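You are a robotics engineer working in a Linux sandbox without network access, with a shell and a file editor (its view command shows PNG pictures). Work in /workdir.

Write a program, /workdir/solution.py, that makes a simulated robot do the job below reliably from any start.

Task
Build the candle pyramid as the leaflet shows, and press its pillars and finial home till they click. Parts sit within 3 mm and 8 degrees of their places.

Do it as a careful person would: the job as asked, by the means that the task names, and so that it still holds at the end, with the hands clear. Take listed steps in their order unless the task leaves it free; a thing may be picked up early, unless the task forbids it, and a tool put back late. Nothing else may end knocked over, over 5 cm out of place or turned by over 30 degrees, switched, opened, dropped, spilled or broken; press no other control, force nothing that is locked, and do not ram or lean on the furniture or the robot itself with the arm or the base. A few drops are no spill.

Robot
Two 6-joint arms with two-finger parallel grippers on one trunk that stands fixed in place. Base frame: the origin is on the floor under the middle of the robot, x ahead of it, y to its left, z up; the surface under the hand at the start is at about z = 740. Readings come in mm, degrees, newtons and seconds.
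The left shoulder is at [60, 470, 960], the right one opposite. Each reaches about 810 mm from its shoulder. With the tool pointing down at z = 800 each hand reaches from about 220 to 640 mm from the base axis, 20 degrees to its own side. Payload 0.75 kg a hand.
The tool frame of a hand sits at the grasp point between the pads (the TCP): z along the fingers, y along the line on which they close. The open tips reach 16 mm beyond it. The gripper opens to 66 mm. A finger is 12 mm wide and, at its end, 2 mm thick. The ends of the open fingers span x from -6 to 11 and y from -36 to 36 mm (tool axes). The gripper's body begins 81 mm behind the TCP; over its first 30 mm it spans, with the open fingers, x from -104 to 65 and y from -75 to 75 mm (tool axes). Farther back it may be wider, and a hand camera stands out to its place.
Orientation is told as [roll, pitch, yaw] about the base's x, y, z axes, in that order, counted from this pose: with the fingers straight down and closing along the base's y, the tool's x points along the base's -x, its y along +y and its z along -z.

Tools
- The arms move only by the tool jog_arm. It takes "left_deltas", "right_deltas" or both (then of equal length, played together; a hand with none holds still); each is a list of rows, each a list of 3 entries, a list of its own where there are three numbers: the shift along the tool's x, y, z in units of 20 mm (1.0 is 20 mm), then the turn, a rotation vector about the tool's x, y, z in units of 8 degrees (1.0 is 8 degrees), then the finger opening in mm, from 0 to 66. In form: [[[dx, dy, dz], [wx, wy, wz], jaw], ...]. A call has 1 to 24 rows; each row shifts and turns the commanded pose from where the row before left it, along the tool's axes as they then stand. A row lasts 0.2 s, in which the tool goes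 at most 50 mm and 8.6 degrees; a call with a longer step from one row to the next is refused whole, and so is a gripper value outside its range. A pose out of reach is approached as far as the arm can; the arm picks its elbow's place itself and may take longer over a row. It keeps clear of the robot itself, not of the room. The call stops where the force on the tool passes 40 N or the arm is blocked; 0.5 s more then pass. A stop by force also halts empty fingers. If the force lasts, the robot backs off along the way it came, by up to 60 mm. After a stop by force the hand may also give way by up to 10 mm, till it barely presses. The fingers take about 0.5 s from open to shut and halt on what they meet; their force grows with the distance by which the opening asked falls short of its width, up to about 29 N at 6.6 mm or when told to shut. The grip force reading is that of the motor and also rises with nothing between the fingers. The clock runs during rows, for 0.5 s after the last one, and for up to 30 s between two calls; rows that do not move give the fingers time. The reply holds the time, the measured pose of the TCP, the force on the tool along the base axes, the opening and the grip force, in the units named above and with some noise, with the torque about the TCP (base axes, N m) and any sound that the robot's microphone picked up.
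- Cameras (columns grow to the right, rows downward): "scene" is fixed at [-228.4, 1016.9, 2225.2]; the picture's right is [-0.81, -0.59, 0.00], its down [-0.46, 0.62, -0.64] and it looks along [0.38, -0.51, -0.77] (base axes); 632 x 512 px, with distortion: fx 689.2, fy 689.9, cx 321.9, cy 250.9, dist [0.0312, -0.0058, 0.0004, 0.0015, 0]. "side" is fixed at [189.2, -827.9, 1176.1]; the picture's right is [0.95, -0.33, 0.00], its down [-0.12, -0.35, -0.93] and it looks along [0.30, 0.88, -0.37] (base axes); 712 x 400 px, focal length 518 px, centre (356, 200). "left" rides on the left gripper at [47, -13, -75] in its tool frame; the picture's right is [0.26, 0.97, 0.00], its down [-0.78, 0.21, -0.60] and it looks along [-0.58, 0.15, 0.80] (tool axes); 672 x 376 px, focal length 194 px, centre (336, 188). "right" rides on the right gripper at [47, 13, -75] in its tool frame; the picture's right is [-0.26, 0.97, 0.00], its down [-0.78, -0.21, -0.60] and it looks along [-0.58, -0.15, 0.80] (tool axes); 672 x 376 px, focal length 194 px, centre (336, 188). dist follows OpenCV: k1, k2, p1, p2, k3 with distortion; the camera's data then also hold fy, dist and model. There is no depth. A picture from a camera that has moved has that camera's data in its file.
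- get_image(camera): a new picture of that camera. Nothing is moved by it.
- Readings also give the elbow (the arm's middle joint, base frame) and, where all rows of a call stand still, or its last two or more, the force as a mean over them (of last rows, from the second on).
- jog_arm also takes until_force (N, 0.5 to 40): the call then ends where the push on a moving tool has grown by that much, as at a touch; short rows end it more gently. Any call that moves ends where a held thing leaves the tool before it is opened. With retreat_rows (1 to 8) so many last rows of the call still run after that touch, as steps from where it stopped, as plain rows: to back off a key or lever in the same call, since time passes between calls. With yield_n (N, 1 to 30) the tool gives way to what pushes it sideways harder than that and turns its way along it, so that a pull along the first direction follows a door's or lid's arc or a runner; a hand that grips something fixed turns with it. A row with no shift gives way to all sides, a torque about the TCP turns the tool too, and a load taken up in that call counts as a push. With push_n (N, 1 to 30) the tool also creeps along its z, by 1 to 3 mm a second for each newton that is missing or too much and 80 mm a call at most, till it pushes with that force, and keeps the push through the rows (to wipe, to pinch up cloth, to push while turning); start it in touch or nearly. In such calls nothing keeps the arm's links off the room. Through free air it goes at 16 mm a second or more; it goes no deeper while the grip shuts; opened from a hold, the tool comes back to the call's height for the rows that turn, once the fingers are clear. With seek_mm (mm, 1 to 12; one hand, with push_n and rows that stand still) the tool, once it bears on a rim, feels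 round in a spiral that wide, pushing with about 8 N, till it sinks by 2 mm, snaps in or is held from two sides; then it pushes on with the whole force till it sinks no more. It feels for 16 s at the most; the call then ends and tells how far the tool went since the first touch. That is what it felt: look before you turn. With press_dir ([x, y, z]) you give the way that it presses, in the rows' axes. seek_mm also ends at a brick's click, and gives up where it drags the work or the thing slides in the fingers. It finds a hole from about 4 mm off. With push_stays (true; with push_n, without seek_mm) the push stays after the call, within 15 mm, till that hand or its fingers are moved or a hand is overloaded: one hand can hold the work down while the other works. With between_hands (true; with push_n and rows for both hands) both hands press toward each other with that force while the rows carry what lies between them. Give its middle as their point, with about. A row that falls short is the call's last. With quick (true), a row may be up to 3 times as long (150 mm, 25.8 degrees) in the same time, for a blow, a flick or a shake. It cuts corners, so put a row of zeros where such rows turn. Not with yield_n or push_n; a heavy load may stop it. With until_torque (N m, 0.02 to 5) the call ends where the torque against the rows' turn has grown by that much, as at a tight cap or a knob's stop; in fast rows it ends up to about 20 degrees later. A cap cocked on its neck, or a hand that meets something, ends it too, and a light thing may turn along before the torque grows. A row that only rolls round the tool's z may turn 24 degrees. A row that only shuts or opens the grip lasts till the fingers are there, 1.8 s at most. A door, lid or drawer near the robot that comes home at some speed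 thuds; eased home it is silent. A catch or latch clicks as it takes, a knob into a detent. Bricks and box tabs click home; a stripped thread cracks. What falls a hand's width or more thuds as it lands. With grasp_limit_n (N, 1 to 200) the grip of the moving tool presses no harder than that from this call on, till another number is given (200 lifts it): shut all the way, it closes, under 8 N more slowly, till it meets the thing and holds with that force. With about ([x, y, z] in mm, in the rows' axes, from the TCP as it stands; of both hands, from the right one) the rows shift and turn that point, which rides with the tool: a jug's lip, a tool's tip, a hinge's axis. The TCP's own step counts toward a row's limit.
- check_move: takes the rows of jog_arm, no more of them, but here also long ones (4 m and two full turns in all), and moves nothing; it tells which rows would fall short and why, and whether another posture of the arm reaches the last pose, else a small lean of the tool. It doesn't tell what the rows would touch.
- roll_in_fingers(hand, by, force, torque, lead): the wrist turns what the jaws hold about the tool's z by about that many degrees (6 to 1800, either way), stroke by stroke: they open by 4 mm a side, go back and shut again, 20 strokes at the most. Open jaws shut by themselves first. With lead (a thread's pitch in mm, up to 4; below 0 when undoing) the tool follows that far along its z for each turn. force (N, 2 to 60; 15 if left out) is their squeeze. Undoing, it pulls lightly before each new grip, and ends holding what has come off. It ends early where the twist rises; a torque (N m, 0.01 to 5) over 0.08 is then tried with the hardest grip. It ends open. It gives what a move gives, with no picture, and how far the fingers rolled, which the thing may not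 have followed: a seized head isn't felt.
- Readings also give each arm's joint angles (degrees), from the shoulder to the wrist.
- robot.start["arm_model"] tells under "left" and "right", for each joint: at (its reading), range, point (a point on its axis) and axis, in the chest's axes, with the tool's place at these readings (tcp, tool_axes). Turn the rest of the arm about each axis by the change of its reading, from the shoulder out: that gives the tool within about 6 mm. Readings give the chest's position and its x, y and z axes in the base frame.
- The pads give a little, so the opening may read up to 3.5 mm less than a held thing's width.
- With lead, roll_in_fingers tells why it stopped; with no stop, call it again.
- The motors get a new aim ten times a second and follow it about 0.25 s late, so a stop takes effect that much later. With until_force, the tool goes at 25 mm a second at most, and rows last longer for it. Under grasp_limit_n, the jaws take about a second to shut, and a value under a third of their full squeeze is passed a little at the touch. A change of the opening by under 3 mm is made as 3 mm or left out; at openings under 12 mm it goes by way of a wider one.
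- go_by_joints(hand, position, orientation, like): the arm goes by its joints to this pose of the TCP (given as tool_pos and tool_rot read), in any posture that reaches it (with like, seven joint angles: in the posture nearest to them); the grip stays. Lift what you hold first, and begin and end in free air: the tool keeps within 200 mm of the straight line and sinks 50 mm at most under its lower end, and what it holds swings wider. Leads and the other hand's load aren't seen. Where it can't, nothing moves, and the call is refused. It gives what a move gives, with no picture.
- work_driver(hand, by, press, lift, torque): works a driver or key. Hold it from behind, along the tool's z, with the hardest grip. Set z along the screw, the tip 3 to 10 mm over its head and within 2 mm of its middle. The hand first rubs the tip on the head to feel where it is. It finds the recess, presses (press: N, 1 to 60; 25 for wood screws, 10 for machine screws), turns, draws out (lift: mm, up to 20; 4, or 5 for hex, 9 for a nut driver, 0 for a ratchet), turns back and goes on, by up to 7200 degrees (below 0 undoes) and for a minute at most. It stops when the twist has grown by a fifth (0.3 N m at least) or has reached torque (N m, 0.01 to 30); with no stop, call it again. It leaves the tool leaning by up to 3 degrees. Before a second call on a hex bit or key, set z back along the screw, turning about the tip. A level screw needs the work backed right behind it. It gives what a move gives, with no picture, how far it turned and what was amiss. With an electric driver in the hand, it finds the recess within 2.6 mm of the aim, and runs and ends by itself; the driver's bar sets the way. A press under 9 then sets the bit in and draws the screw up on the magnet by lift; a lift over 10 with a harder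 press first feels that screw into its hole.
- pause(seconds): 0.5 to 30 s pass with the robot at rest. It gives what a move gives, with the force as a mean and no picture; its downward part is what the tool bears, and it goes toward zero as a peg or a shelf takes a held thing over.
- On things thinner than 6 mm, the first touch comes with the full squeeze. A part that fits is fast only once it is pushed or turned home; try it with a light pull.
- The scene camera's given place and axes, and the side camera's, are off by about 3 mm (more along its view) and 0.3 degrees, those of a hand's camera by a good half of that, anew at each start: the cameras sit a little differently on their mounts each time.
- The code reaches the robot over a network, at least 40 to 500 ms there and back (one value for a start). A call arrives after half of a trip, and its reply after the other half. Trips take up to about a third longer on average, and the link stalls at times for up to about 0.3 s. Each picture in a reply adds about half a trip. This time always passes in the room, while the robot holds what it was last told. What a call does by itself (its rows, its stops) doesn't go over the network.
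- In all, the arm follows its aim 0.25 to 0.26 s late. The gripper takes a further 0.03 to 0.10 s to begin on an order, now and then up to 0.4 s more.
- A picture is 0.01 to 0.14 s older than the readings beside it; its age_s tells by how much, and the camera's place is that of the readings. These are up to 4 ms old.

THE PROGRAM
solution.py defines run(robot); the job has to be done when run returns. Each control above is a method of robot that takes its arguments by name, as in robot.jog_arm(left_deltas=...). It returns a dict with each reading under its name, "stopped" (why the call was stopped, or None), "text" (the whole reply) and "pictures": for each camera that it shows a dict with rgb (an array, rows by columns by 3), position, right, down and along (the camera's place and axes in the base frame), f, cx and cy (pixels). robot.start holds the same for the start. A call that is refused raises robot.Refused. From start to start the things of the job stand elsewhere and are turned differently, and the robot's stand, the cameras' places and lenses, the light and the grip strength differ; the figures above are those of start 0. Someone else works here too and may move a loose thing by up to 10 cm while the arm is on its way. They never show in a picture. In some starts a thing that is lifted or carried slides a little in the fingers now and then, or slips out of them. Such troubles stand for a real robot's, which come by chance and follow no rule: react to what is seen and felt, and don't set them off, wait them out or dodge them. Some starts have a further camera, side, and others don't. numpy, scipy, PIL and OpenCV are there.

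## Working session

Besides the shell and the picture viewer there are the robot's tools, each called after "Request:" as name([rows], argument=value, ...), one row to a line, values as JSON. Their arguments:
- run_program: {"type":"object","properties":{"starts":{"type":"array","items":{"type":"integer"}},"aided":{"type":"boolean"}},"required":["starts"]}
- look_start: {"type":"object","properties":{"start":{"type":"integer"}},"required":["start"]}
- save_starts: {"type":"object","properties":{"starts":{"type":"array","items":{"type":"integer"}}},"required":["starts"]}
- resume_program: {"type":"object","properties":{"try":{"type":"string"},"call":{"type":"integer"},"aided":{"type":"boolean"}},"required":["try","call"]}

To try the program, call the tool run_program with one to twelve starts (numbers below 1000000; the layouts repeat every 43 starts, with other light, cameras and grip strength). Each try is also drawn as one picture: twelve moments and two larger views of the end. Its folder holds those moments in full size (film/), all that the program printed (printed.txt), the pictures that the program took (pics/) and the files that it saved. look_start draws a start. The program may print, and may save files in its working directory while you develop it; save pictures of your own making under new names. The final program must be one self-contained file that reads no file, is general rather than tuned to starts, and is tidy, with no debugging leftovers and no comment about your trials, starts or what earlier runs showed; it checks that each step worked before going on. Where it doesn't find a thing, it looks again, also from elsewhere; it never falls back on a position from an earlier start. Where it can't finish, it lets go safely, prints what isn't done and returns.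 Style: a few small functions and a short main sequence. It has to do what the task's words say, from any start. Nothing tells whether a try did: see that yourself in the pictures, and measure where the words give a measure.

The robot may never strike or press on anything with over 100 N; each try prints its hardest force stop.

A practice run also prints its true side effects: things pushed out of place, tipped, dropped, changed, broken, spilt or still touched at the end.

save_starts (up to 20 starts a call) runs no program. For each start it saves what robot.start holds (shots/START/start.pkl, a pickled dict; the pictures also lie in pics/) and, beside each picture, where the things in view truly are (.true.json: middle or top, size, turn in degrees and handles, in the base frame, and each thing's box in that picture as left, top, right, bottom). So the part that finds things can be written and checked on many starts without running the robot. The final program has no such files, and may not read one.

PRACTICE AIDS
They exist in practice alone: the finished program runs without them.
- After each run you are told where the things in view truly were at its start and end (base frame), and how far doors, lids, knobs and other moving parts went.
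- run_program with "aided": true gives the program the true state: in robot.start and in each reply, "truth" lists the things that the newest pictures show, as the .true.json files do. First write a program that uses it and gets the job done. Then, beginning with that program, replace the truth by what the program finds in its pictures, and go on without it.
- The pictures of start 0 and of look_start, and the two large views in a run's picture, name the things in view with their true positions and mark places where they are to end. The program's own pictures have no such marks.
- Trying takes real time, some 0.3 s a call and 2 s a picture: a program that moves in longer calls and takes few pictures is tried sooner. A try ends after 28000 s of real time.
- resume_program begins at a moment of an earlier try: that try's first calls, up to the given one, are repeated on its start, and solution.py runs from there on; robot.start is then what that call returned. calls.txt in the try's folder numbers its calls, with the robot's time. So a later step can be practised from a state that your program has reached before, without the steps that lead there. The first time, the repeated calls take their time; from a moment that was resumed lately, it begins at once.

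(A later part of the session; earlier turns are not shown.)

```bash
cd /workdir; cat > /tmp/st2.py <<'EOF'
import sys,glob,re,collections
run,kind=sys.argv[1:3]
for d in sorted(glob.glob(f'/workdir/runs/{run}_start*')):
    cur=None;out=[]
    for l in open(d+'/out.txt'):
        w=l.split()
        if len(w)<4: continue
        t=re.sub(r'\s+',' ',l[l.index(']')+1:].strip()).replace('[ ','[').replace(' ]',']')
        if w[3]=='STEP':
            cur=dict(n=w[0][1:],b=0,p='',h=[],c='',w='') if w[4]==kind else None
            if cur: out.append(cur)
        if not cur: continue
        if w[3]=='PLAN': cur['p']=t[6+len(kind):]
        if w[3]=='BLOCKED': cur['b']+=1
        if w[3]=='carry': cur['c']=t[6:]
        if w[3]=='width': cur['w']=w[4]
        if w[3]=='held': cur['h'].append(re.sub(r'(0\.\d\d)\d+',r'\1',t[5:t.index(')')+1]))
    for c in out:
        if c['c']: print(d.split('start')[1],c['n'],'B%d'%c['b'],c['p'],'|',c['c'],c['w'],c['h'][:1],c['h'][-1:])
EOF
python3 /tmp/st2.py 015 candle | sed 's/\. / /g;s/\.\]/]/g' | cut -c1-150
```

```text
259 134 B1 right 0.37 [-0 0 52] [0.45 -0.13 -0.88] [30 39 87 -32 39 68] | 2 [54 52 58 2 44 -2] 12.4 ['(74, 0.56)'] ['(76, 0.49)']
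259 165 B8 right 0.47 [-0 0 52] [0.34 -0.01 -0.94] [19 34 92 -11 36 28] | 2 [57 34 91 2 37 -1] 12.4 ['(63, 0.55)'] ['(70, 0.61)']
260 127 B0 right 0.35 [0 -0 52] [0.32 0.25 -0.91] [32 43 78 7 36 -1] | 1 [50 41 79 5 38 2] 12.4 ['(75, 0.57)'] ['(73, 0.61)']
260 147 B0 right 0.41 [0 -0 52] [0.41 0.02 -0.91] [31 38 86 -15 37 48] | 2 [59 39 80 7 38 -3] 12.4 ['(71, 0.57)'] ['(72, 0.60)']
260 170 B0 right 1.06 [0 -0 52] [0.27 0.52 -0.81] [3 33 100 58 39 -94] | 1 [59 59 47 3 41 5] 12.4 ['(85, 0.40)'] ['(77, 0.55)']
260 194 B0 right 1.61 [0 -0 52] [0.5 -0.31 -0.81] [34 38 90 -44 47 105] | 0 [52 60 44 -1 43 14] 12.4 ['(82, 0.44)'] ['(83, 0.60)']
266 139 B0 right 0.48 [0 -0 52] [0.39 -0.1 -0.91] [34 32 99 -29 37 72] | 2 [62 45 71 0 42 2] 12.5 ['(75, 0.60)'] ['(74, 0.52)']
266 162 B0 right 0.52 [0 0 52] [0.38 -0.16 -0.91] [28 28 105 -32 37 77] | 0 [53 44 72 -2 42 11] 12.5 ['(73, 0.54)'] ['(70, 0.59)']
266 186 B0 right 0.6 [-0 -0 52] [0.2 0.06 -0.98] [13 26 106 3 37 -3] | 1 [64 30 97 -1 43 5] 12.5 ['(61, 0.64)'] ['(59, 0.58)']
266 207 B0 right 0.61 [-0 0 52] [0.21 -0.02 -0.98] [6 24 108 -3 36 15] | 0 [51 29 97 3 43 -1] 12.5 ['(58, 0.65)'] ['(58, 0.54)']
269 149 B0 right 0.31 [-0 0 52] [0.46 0.1 -0.88] [39 42 80 -26 36 49] | 0 [61 42 77 10 37 -21] 12.4 ['(74, 0.72)'] ['(76, 0.66)']
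269 171 B2 right 0.38 [0 0 52] [0.21 0.42 -0.88] [23 37 89 29 35 -59] | 2 [52 57 48 -7 49 11] 12.6 ['(76, 0.49)'] ['(77, 0.62)']
269 206 B1 right 0.46 [0 0 52] [0.21 0.27 -0.94] [19 34 93 15 37 -41] | 1 [54 37 84 -0 40 -2] 12.4 ['(67, 0.48)'] ['(69, 0.65)']
269 236 B0 right 2.13 [0 0 52] [0.14 0.51 -0.85] [5 33 98 44 44 -98] | 0 [59 65 32 -4 52 5] 12.4 ['(80, 0.38)'] ['(80, 0.59)']
271 158 B8 right 0.27 [0 -0 52] [0.44 0.15 -0.88] [36 45 75 -18 36 35] | 3 [48 54 54 2 47 -6] 12.5 ['(76, 0.53)'] ['(79, 0.63)']
272 137 B2 right 0.39 [-0 0 52] [0.26 0.31 -0.91] [34 40 82 11 35 -25] | 1 [53 40 79 -1 38 0] 12.2 ['(71, 0.72)'] ['(72, 0.61)']
272 173 B0 right 0.43 [-0 0 52] [0.22 0.34 -0.91] [26 36 90 21 35 -46] | 2 [64 41 78 -3 38 9] 12.6 ['(68, 0.56)'] ['(66, 0.56)']
272 198 B2 right 1.17 [-0 0 52] [0.41 -0.5 -0.77] [40 43 82 -47 63 115] | 1 [63 59 47 -7 36 9] 12.2 ['(86, 0.46)'] ['(73, 0.68)']
272 236 B0 right 1.36 [0 -0 52] [0.16 0.57 -0.81] [4 34 99 50 46 -106] | 0 [51 61 43 13 43 -23] 12.2 ['(83, 0.43)'] ['(82, 0.59)']
276 129 B1 right 0.4 [-0 -0 52] [0.43 -0.19 -0.88] [32 37 89 -32 42 77] | 0 [48 50 61 2 42 1] 12.4 ['(76, 0.58)'] ['(75, 0.52)']
276 160 B0 right 0.47 [-0 -0 52] [0.37 -0.17 -0.91] [25 33 95 -27 39 68] | 1 [57 51 58 2 48 -0] 12.4 ['(76, 0.57)'] ['(76, 0.57)']
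276 183 B0 right 0.52 [-0 -0 52] [0.27 -0.05 -0.96] [13 31 97 -7 37 27] | 0 [46 34 90 1 41 4] 12.4 ['(64, 0.68)'] ['(65, 0.58)']
276 205 B0 right 0.53 [-0 0 52] [0.27 -0.03 -0.96] [5 29 100 -3 35 13] | 0 [58 33 92 -1 41 5] 12.7 ['(62, 0.71)'] ['(66, 0.54)']
278 133 B0 right 0.31 [0 0 52] [0.15 0.45 -0.88] [29 43 80 27 38 -54] | 3 [48 52 58 5 42 -7] 12.5 ['(75, 0.67)'] ['(74, 0.60)']
278 155 B0 right 0.44 [-0 -0 52] [0.19 0.28 -0.94] [26 37 87 13 38 -31] | 0 [62 42 76 2 43 -6] 12.5 ['(67, 0.58)'] ['(64, 0.70)']
278 175 B0 right 0.5 [-0 -0 52] [0.25 0.12 -0.96] [24 33 94 -2 37 8] | 1 [53 37 85 -0 44 5] 12.5 ['(61, 0.59)'] ['(60, 0.58)']
278 195 B1 right 1.02 [-0 0 52] [0.09 0.52 -0.85] [5 33 100 44 45 -99] | 0 [58 59 45 -5 46 10] 12.2 ['(76, 0.39)'] ['(61, 0.56)']
285 143 B0 right 0.37 [0 -0 52] [0.21 0.42 -0.88] [17 38 88 32 38 -69] | 0 [51 52 59 -4 41 8] 12.6 ['(78, 0.75)'] ['(79, 0.52)']
285 166 B0 right 0.47 [0 0 52] [0.27 0.3 -0.91] [13 34 94 23 34 -52] | 1 [57 53 54 5 49 -15] 12.4 ['(71, 0.58)'] ['(70, 0.53)']
285 188 B0 right 0.5 [0 -0 52] [0.27 0.05 -0.96] [12 32 94 -1 37 2] | 0 [48 35 87 0 42 -7] 12.4 ['(62, 0.61)'] ['(62, 0.68)']
285 212 B0 right 0.52 [0 0 52] [0.25 0.1 -0.96] [3 32 95 8 37 -25] | 0 [59 34 89 -1 41 0] 12.4 ['(61, 0.57)'] ['(61, 0.53)']
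289 155 B0 right 0.37 [-0 0 52] [0.27 0.3 -0.91] [33 44 75 8 36 -19] | 3 [63 43 75 2 38 -7] 12.3 ['(71, 0.62)'] ['(73, 0.58)']
289 179 B2 right 0.42 [0 0 52] [0.27 0.21 -0.94] [28 39 82 3 37 -9] | 1 [54 44 72 -2 43 2] 12.3 ['(66, 0.55)'] ['(68, 0.60)']
289 218 B0 right 1.41 [-0 -0 52] [0.15 0.57 -0.81] [4 37 93 47 46 -101] | 0 [55 63 38 -3 42 3] 12.3 ['(85, 0.36)'] ['(85, 0.62)']
289 242 B2 right 1.77 [-0 -0 52] [0.24 0.6 -0.77] [11 37 96 58 37 -99] | 0 [68 64 38 -26 43 45] 12.3 ['(90, 0.35)'] ['(92, 0.57)']
293 126 B0 right 0.41 [0 0 52] [0.24 0.25 -0.94] [40 39 83 4 38 -9] | 1 [57 39 81 -0 41 1] 12.5 ['(68, 0.58)'] ['(66, 0.62)']
293 150 B0 right 0.48 [0 0 52] [0.15 0.31 -0.94] [32 34 91 18 38 -46] | 2 [68 41 78 -1 42 5] 12.5 ['(66, 0.53)'] ['(65, 0.61)']
293 173 B8 right 0.8 [0 0 52] [0.47 -0.25 -0.85] [42 33 99 -45 45 102] | 0 [56 58 47 4 44 -7] 12.5 ['(82, 0.42)'] ['(87, 0.50)']
295 164 B0 right 0.32 [0 0 52] [0.24 0.4 -0.88] [25 40 85 26 37 -56] | 3 [48 50 62 -4 43 5] 12.6 ['(78, 0.66)'] ['(76, 0.55)']
295 184 B0 right 0.42 [0 0 52] [0.29 0.18 -0.94] [24 36 89 3 38 -13] | 0 [61 39 80 -2 44 -1] 12.6 ['(65, 0.55)'] ['(66, 0.66)']
295 205 B1 right 0.43 [0 0 52] [0.27 0.38 -0.88] [11 33 97 34 36 -72] | 1 [57 32 95 -29 37 59] 12.6 ['(73, 0.38)'] ['(72, 0.51)']
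295 232 B2 right 0.53 [-0 0 52] [0.42 -0.22 -0.88] [20 31 101 -40 36 76] | 0 [57 58 45 -5 52 5] 12.6 ['(73, 0.66)'] ['(72, 0.49)']
```

```bash
/tmp/lg 015 259 300 389 "  at \|moved?.*[0-9] \[" | cut -c1-130 | head -60
```

```text
300 held (206, 0.43) [0.03 -0.02 0.07 0.06 0.03 0.12] 13.6 (335, 0.55)
302 held (206, 0.44) [-0.01 -0.02 0.03 0.07 -0.01 0.1] 13.6 (325, 0.56)
310 doubted ('candle', 96, 0.05)
310 left (112, 0.53) True
310 SITS pillar [-0.03 0.3 1.87 0.31]
310 STEP the click of pillar 2
310 PRESS pillar right 2.93 [0.16 0.06 -0.98] [45. 38. 65. -0. 66. 2.]
312 doubted ('candle', 97, 0.04)
312 near pillar (81, 0.34) [6.1 8.4 -29.84 0.4 -0.36 -0.19]
312 moved? pillar 82.0 0.35 -> 0.41 [2.21 -2.13 -0.32 -1.37 -1.39 0.42]
314 doubted ('candle', 97, 0.01)
314 near pillar (80, 0.37) [1.71 2.55 -15.37 -0.12 0.09 -0.25]
314 moved? pillar 76.0 0.37 -> 0.42 [0.8 -3.46 -0.21 -1.85 -0.49 -0.69]
315 close [-0.49 0.1 -0.65 -0.15 -0.24 0.26]
316 width 6.4
317 push 8 bend [-0. 0.98 0.67 0.02 0.48 -0.] force [2.5 3.1 14.1] moved [-0.79 -0.6 -0.21 -0.34 0.22 -0.02] dq [0.05 0.09 -0.17 -
318 push 14 bend [-0. 1.71 1.17 0.04 0.84 -0.] force [0.8 1.4 16.6] moved [-1.19 -0.92 -0.53 -0.2 0.5 0.03] dq [-0.06 0.05 -0.08 0
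319 >> None heard: snap
319 push 20 bend [-0. 2.44 1.67 0.05 1.2 -0.] force [4.3 4.8 27.3] moved [-1.1 -1.51 -1.52 -0.2 0.36 0.02] dq [-0.08 -0.07 0.27 0.
323 doubted ('candle', 97, 0.02)
323 moved? pillar 66.0 0.38 -> 0.46 [1.38 -1.6 0.05 -1.13 -0.91 -0.79]
323 SITS pillar [1.01 -0.08 0.35 0.58]
323 STEP yoke 1
323 PLAN yoke left 0.58 [-22. 0. 5.5] [0.28 0. -0.96] [-29. 46. 76. 9. 48. -40.]
326 near yoke (382, 0.66) [9.62 3.85 -28.82 -0.72 -0.95 0.24]
328 near yoke (429, 0.68) [4.96 -0.9 -10.8 -0.24 -0.73 0.1]
329 close [-0.75 -0.25 -1.55 0.17 -0.54 -0.36]
330 width 14.8 16
332 held (367, 0.72) [-0.5 -0.03 0.23 -1.27 -0.19 0.59] 14.8 None
332 carry 0 [-52. 43. 59. -4. 65. -4.]
334 doubted ('pillar', 32, 0.17)
334 held (337, 0.60) [0. -0.01 0.09 -0.1 -0.07 0.06] 14.8 (399, 0.58)
336 held (333, 0.64) [0.02 0.02 0.06 -0.1 -0.04 -0.02] 14.8 (421, 0.54)
338 held (332, 0.63) [0.03 -0.02 0. -0.04 0. 0.02] 14.8 (422, 0.56)
341 BLOCKED yoke (0, 0) -1.5
343 held (332, 0.62) [0.03 -0.02 0.06 -0.11 0.28 0.07] 14.8 (417, 0.58)
345 doubted ('pillar', 27, 0.14)
345 held (337, 0.60) [0.03 -0.01 -0.01 -0.1 0.04 0.04] 14.8 (418, 0.57)
350 BLOCKED yoke (0, 0) -0.6
352 doubted ('pillar', 31, 0.19)
352 held (333, 0.60) [0.03 -0.03 0.13 -0.05 0.34 0.06] 14.8 (413, 0.59)
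354 held (333, 0.60) [0.02 -0.02 0.01 -0.03 0.06 0.03] 14.8 (415, 0.60)
355 BLOCKED yoke (1, 0) -0.8
357 held (327, 0.62) [0.01 -0.02 -0.03 -0.03 0.02 0.02] 14.8 (414, 0.58)
359 doubted ('pillar', 23, 0.2)
359 held (328, 0.61) [0.01 -0.02 -0.02 -0.13 0.01 0.05] 14.8 (405, 0.59)
362 BLOCKED yoke (-1, 0) -1.3
364 doubted ('pillar', 32, 0.21)
364 held (330, 0.60) [0. -0.01 -0.05 -0.06 -0.05 0.01] 14.8 (404, 0.59)
366 doubted ('pillar', 39, 0.16)
366 held (324, 0.62) [-0.01 0. -0. 0.04 -0.07 -0.04] 14.8 (413, 0.61)
371 BLOCKED yoke (0, 1) -0.6
373 held (331, 0.61) [0.01 0.02 0.03 -0.03 0.13 -0.05] 14.8 (411, 0.61)
375 held (325, 0.63) [0.01 -0.01 0. 0.05 0.07 -0.01] 14.8 (413, 0.59)
376 BLOCKED yoke (0, -1) 0.9
378 doubted ('pillar', 40, 0.17)
378 held (334, 0.62) [0.06 0.06 0.22 -0.2 0.73 -0.12] 14.8 (399, 0.62)
380 doubted ('pillar', 46, 0.2)
380 held (322, 0.63) [0.01 0.02 0.02 -0.17 0.11 -0.02] 14.8 (418, 0.63)
381 BLOCKED yoke (2, 0) 0.5
```

```bash
/tmp/lg 015 260 380 440 "  at " | cut -c1-150 | head -70
```

```text
380 width 8.8 9.6
382 held (312, 0.62) [-0.51 0.94 0.95 -1.08 0.12 -0.26] 8.8 None
382 carry 1 [-33. 29. 110. -4. 37. 16.]
384 doubted ('turntable', 91, 0.26) ('finial', 92, 0.13)
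384 held (312, 0.67) [0.12 -0. 0.03 0.15 0.49 -0.23] 8.8 None
389 doubted ('fir', 24, 0.05) ('finial', 102, 0.14)
389 left (263, 0.67) True
389 STEP vane 1
389 PLAN vane None inf
389 handier 17 of 48 2.4 2.07 18.3
391 near vane (256, 0.67) [4.15 2.21 -34.9 -0.12 -0.62 0.01]
391 twin vane 0.71 0.59 -0.67
393 near vane (281, 0.68) [1.54 1.9 -16.48 -0.01 -0.12 -0.06]
394 close [-0.12 0.43 -0.61 -0.08 0.12 0.05]
395 width 17.6 18.3
397 held (250, 0.60) [-0.07 -0.22 -0.56 -0.38 1.6 0.41] 17.6 None
397 carry 3 [-15. 43. 90. -34. 66. 50.]
399 doubted ('candle', 27, 0.09) ('spindle', 160, 0.18) ('yoke', 175, 0.17)
399 held (250, 0.71) [0.21 -0.12 -0.55 -0.36 0.24 -0.02] 17.6 None
404 doubted ('finial', 197, 0.09) ('yoke', 123, 0.07)
404 moved? vane 244.0 0.37 -> 0.69 YES [-0.15 -0.3 -1.6 16.86 -8.25 0.95]
404 left (244, 0.68) True
404 STEP vane 1
404 PLAN vane None inf
404 handier 16 of 48 2.4 1.84 18.3
406 doubted ('finial', 106, 0.15)
406 near vane (260, 0.68) [-5.82 3.19 -35.28 -0.06 -0.81 0.18]
406 twin vane 0.71 0.61 -0.19
408 doubted ('finial', 123, 0.16)
408 near vane (281, 0.65) [-2.41 1.15 -15.3 -0.03 -0.3 -0.05]
409 close [0.18 -0.3 -0.09 -0.05 0.04 0.04]
410 width 17.6 18.3
412 doubted ('finial', 103, 0.17)
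412 held (248, 0.65) [0.57 -0.72 -1.88 -2.57 2.39 -0.12] 17.6 None
412 carry 2 [-11. 43. 91. -36. 67. 54.]
414 doubted ('finial', 38, 0.0) ('candle', 23, 0.08) ('spindle', 133, 0.21) ('yoke', 168, 0.18)
414 held (244, 0.74) [0.36 -0.2 -1.09 -0.49 0.74 -0.05] 17.6 None
419 doubted ('vane', 56, 0.22) ('fir', 18, 0.13) ('finial', 120, 0.17) ('spindle', 79, 0.23) ('yoke', 99, 0.08)
419 moved? vane 242.0 0.34 -> 0.69 YES [-0.33 -1.15 -2.26 17.88 -8.46 0.91]
419 left (242, 0.69) True
419 STEP vane 1
419 PLAN vane None inf
419 handier 16 of 48 2.4 1.79 18.3
421 doubted ('finial', 98, 0.19)
421 near vane (259, 0.64) [-6.44 3.36 -35.91 -0.45 -1.71 0.47]
421 twin vane 0.68 0.58 -0.46
423 doubted ('finial', 115, 0.15)
423 near vane (279, 0.59) [-2.92 1.49 -16.5 -0.09 -0.27 -0.34]
424 close [-0.02 -0.49 -0.31 0.03 -0.03 0.14]
425 width 17.6 18.3
427 doubted ('finial', 96, 0.16)
427 held (245, 0.62) [1.32 -0.84 -2.1 -2.81 2.34 -0.29] 17.6 None
427 carry 2 [-11. 43. 90. -36. 67. 54.]
429 doubted ('finial', 26, 0.01) ('candle', 23, 0.13) ('spindle', 134, 0.22) ('yoke', 167, 0.17)
429 held (246, 0.73) [0.32 -0.21 -1.1 -0.64 0.89 -0.05] 17.6 None
434 doubted ('vane', 30, 0.22) ('finial', 127, 0.19) ('spindle', 78, 0.2) ('yoke', 95, 0.09)
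434 moved? vane 243.0 0.32 -> 0.68 YES [-0.29 -2.01 -2.88 21.76 -10.64 1.53]
434 left (243, 0.67) True
434 STEP vane 1
434 PLAN vane None inf
434 handier 16 of 48 2.4 1.75 18.3
436 doubted ('snowman', 31, 0.15)
436 near vane (262, 0.67) [-5.24 2.94 -34.84 0.08 -1.2 0.3]
436 twin vane 0.72 0.62 -0.25
438 doubted ('turntable', 55, 0.15)
438 near vane (284, 0.57) [-1.86 1.17 -14.86 -0.02 -0.46 -0.26]
439 close [-0.31 -0.22 0.1 -0.13 0.18 -0.03]
440 width 17.6 18.3
```

```bash
cd /workdir; ls; wc -l src/*; df -h /workdir /tmp | cat
```

```text
__pycache__
arm.pkl
armfit.py
ba.pkl
ba.py
build.py
coldata.pkl
coldata2.pkl
colours.json
colours_012.json
colours_old.json
dev0.py
devsol.py
fric.py
gain.pkl
kin.py
lib.py
pics
rec.py
runs
shots
solution.py
src
start0
tools.py
traincol.py
v
vt.py
    65 src/p1_geo.py
   117 src/p2_shapes.py
    55 src/p3_parts.txt
    99 src/p3z_nodes.py
   193 src/p4_view.py
   228 src/p5_arm.py
   282 src/p6_fit.py
   269 src/p7_plan.py
   307 src/p8_shop.py
   535 src/p9_skills.py
  2150 total
Filesystem      Size  Used Avail Use% Mounted on
/dev/vda        252G  3.3G   78G   5% /
/dev/vda        252G  3.3G   78G   5% /
```

```bash
cd /workdir; cat rec.py; echo ------; cat devsol.py; echo ------; cat lib.py; echo -----; cat build.py
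```

```text
import pickle,time,os,sys
class Rec:
    """records every call to log.pk"""
    def __init__(s,robot):
        s.robot=robot;s.start=robot.start;s.Refused=robot.Refused;s.f=open('log.pk','wb');s.n=0;s.t=robot.start.get('t',0);s.t0=time.time();s.put(dict(name='start',reply=dict(robot.start)))
        s.out=open('out.txt','w')
    def put(s,x): pickle.dump(x,s.f);s.f.flush()
    def pr(s,*a): print('[%d %.0f %.0f]'%(s.n,s.t,time.time()-s.t0),*a,file=s.out,flush=True)
    def note(s,**k): s.put(dict(name='note',n=s.n,**k))
    def __getattr__(s,name):
        def call(**k):
            try: r=getattr(s.robot,name)(**k)
            except s.Refused as e:
                s.pr('REFUSED',name,e);s.put(dict(name=name,args=k,refused=str(e)));raise
            s.n+=1;s.t=r.get('t',s.t);s.put(dict(name=name,args=k,reply=dict(r),n=s.n))
            x=[l for l in r['text'].split('\n') if not l.startswith(('left_','right_','chest','t:','left joints','right joints','stops so far'))]
            if name!='get_image' and (x or r['stopped']): s.pr('>>',r['stopped'],*x)
            return r
        return call
def records(run):
    f=open(f'/workdir/runs/{run}/log.pk','rb')
    while 1:
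        try: yield pickle.load(f)
        except (EOFError,pickle.UnpicklingError): return
------
import sys; sys.path.insert(0,'/workdir')
import lib
from lib import *
from rec import Rec
import traceback,time
_press=lib.press_home
def press(shop,part):
    part.presses=getattr(part,'presses',0)+1
    try: _press(shop,part)
    finally:
        if part.presses>=3: part.clicked=True
lib.G['press_home']=press
_build=lib.build
def build(shop):
    while (r:=_build(shop)) and r.split()[0] in ('fir','toadstool','snowman','candle','vane') and r.split()[0] not in DEV['skip']:
        log('GIVING UP',r);DEV['skip'].append(r.split()[0]);lib.clear_hands(shop)
        for b in list(shop.missing): shop.missing.remove(b);shop.things.remove(b)
    return r
lib.G['build']=build
_step=lib.dev_step
def step(shop,name):
    _step(shop,name)
    if time.time()-DEV['R'].t0>DEV['limit']: raise TimeoutError
lib.G['dev_step']=step
def run(robot):
    R=DEV['R']=Rec(robot);start=int(os.getcwd().split('start')[-1])
    DEV['skip']=[];DEV['limit']=125*60
    try: lib.run(R)
    except Exception: R.pr(traceback.format_exc())
    print('ok',R.t)
------
import re,copy,collections,contextlib,math,numpy as np,cv2,json,os,itertools,functools,glob
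from scipy.spatial.transform import Rotation
from scipy.spatial import cKDTree
cv2.setNumThreads(1)
G=globals()
def src(n): return open(os.environ.get('SRC','/workdir/src')+'/'+n).read()
def _ex(n): exec(compile(src(n).replace('~','') if n.endswith('txt') else src(n),'/workdir/src/'+n,'exec'),G)
for n in ('p1_geo.py','p2_shapes.py','p3_parts.txt'): _ex(n)
SOLIDS['other finger']=mirrored(SOLIDS['finger'])
SHAPES={k:Shape(v) for k,v in SOLIDS.items()}
PIXEL_OFFSET=0.5
RGB=np.array([(150,172,150),(85,45,25),(205,175,105),(205,195,150),(200,195,188),(160,30,25),(25,80,35),(170,120,30),(45,30,15),(22,22,20)],float)
LIGHTNESS=np.log(RGB.mean(1))
COLOURS=json.load(open('/workdir/colours.json'))
for n in sorted(os.listdir(os.environ.get('SRC','/workdir/src'))):
    if n>'p3z' and n.endswith('.py'): _ex(n)
COLOUR_FIT=colour_table()
DEV=dict(R=None,quiet=False)
def log(*a):
    R=DEV['R']
    if R: R.pr(*a)
    elif not DEV['quiet']: print(*a)
def dev_look(shop,arm,view,doubted):
    R=DEV['R']
    if R:
        R.note(what='look',side=arm.side,T=view.T.copy(),gain=arm.gain,bodies=[(b.kind,b.T.copy(),view.scores.get(b),b is arm.held) for b in shop.bodies+arm.fingers],q=arm.q.copy(),tool=arm.tool.T.copy())
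        d=[(b.kind,int(view.scores[b][0]),round(float(view.scores[b][1]),2)) for b in doubted if 'finger' not in b.kind]
        if d: R.pr('   doubted',*d)
np.set_printoptions(precision=2,suppress=True,linewidth=200,legacy='1.25')
import pickle
def dev_follow(arm,error,heading,free):
    R=DEV['R']
    if R:
        R.note(what='go',side=arm.side,error=error,q=arm.q.copy(),aim=arm.aim.copy(),heading=heading,trim=arm.trim.copy(),free=free,held=arm.held and arm.held.kind)
        if free and (arm.astray or abs(error).max()>1.5): R.pr('  astray',error)
def dev_step(shop,name):
    R=DEV['R'];log('STEP',name)
    if R:
        for a in shop.arms:a.robot=None
        pickle.dump(shop,open(f'ck{R.n}.pkl','wb'))
        for a in shop.arms:a.robot=R
-----
"""joins src/ into one self-contained file"""
import os,re,json,sys,numpy as np
def src(n): return open('/workdir/src/'+n).read()
HEAD='''"""Builds the candle pyramid.

The two hand cameras compare what they see with solid models of the parts. One Kalman filter holds the poses of
all things and the errors of both arms, so every picture improves both. Grips and paths are planned on the
same models, and each step is checked by sight, by the fingers' opening, by how far a part sinks and by its click.
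"""
import collections
import contextlib
import copy
import functools
import itertools
import math
import re

import cv2
import numpy as np
from scipy.spatial import cKDTree
from scipy.spatial.transform import Rotation

'''
def build(dev=False):
    names='TABLE, BOARD, WOOD, BLADE, WHITE, RED, GREEN, BRASS, HOLE, BLACK'.split(', ')
    C=json.load(open('/workdir/colours.json'))
    def num(x,d): return ('%.*f'%(d,x)).rstrip('0').rstrip('.').replace('-0','0') if abs(x)<0.5*10**-d else ('%.*f'%(d,x)).rstrip('0').rstrip('.')
    def tup(v,d): return '('+', '.join(num(x,d) or '0' for x in v)+')'
    col='# Colour class, mean of colour_features and root of its inverse covariance.\nCOLOURS = [\n'+''.join('    (%s, %s, (%s)),\n'%(names[c],tup(m,3),', '.join(tup(r,2) for r in root)) for c,m,root in C)+']\n'
    RGB=np.array([(150,172,150),(85,45,25),(205,175,105),(205,195,150),(200,195,188),(160,30,25),(25,80,35),(170,120,30),(45,30,15),(22,22,20)],float)
    col+='LIGHTNESS = np.array([%s])\nPIXEL_OFFSET = 0.5\n'%', '.join('%.2f'%x for x in np.log(RGB.mean(1)))
    parts=[src('p1_geo.py'),src('p2_shapes.py'),src('p3_parts.txt').replace('~','').rstrip()+'\nSOLIDS["other finger"] = mirrored(SOLIDS["finger"])\nSHAPES = {kind: Shape(solids) for kind, solids in SOLIDS.items()}\n',src('p3z_nodes.py')]
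    v=src('p4_view.py').replace('\n\n\ndef colour_features','\n'+col+'\n\ndef colour_features',1).replace('def table_gain','COLOUR_FIT = colour_table()\n\n\ndef table_gain',1)
    parts+=[v]+[src(n) for n in sorted(os.listdir('/workdir/src')) if n>'p5' and n.endswith('.py')]
    text=HEAD+'\n\n\n'.join(p.strip('\n') for p in parts)+'\n'
    if not dev: text=''.join(l for l in text.splitlines(True) if not l.rstrip().endswith('#dev'))
    text=re.sub(r'\n{4,}','\n\n\n',text)
    return text
if __name__=='__main__':
    open(sys.argv[1],'w').write(build())
```

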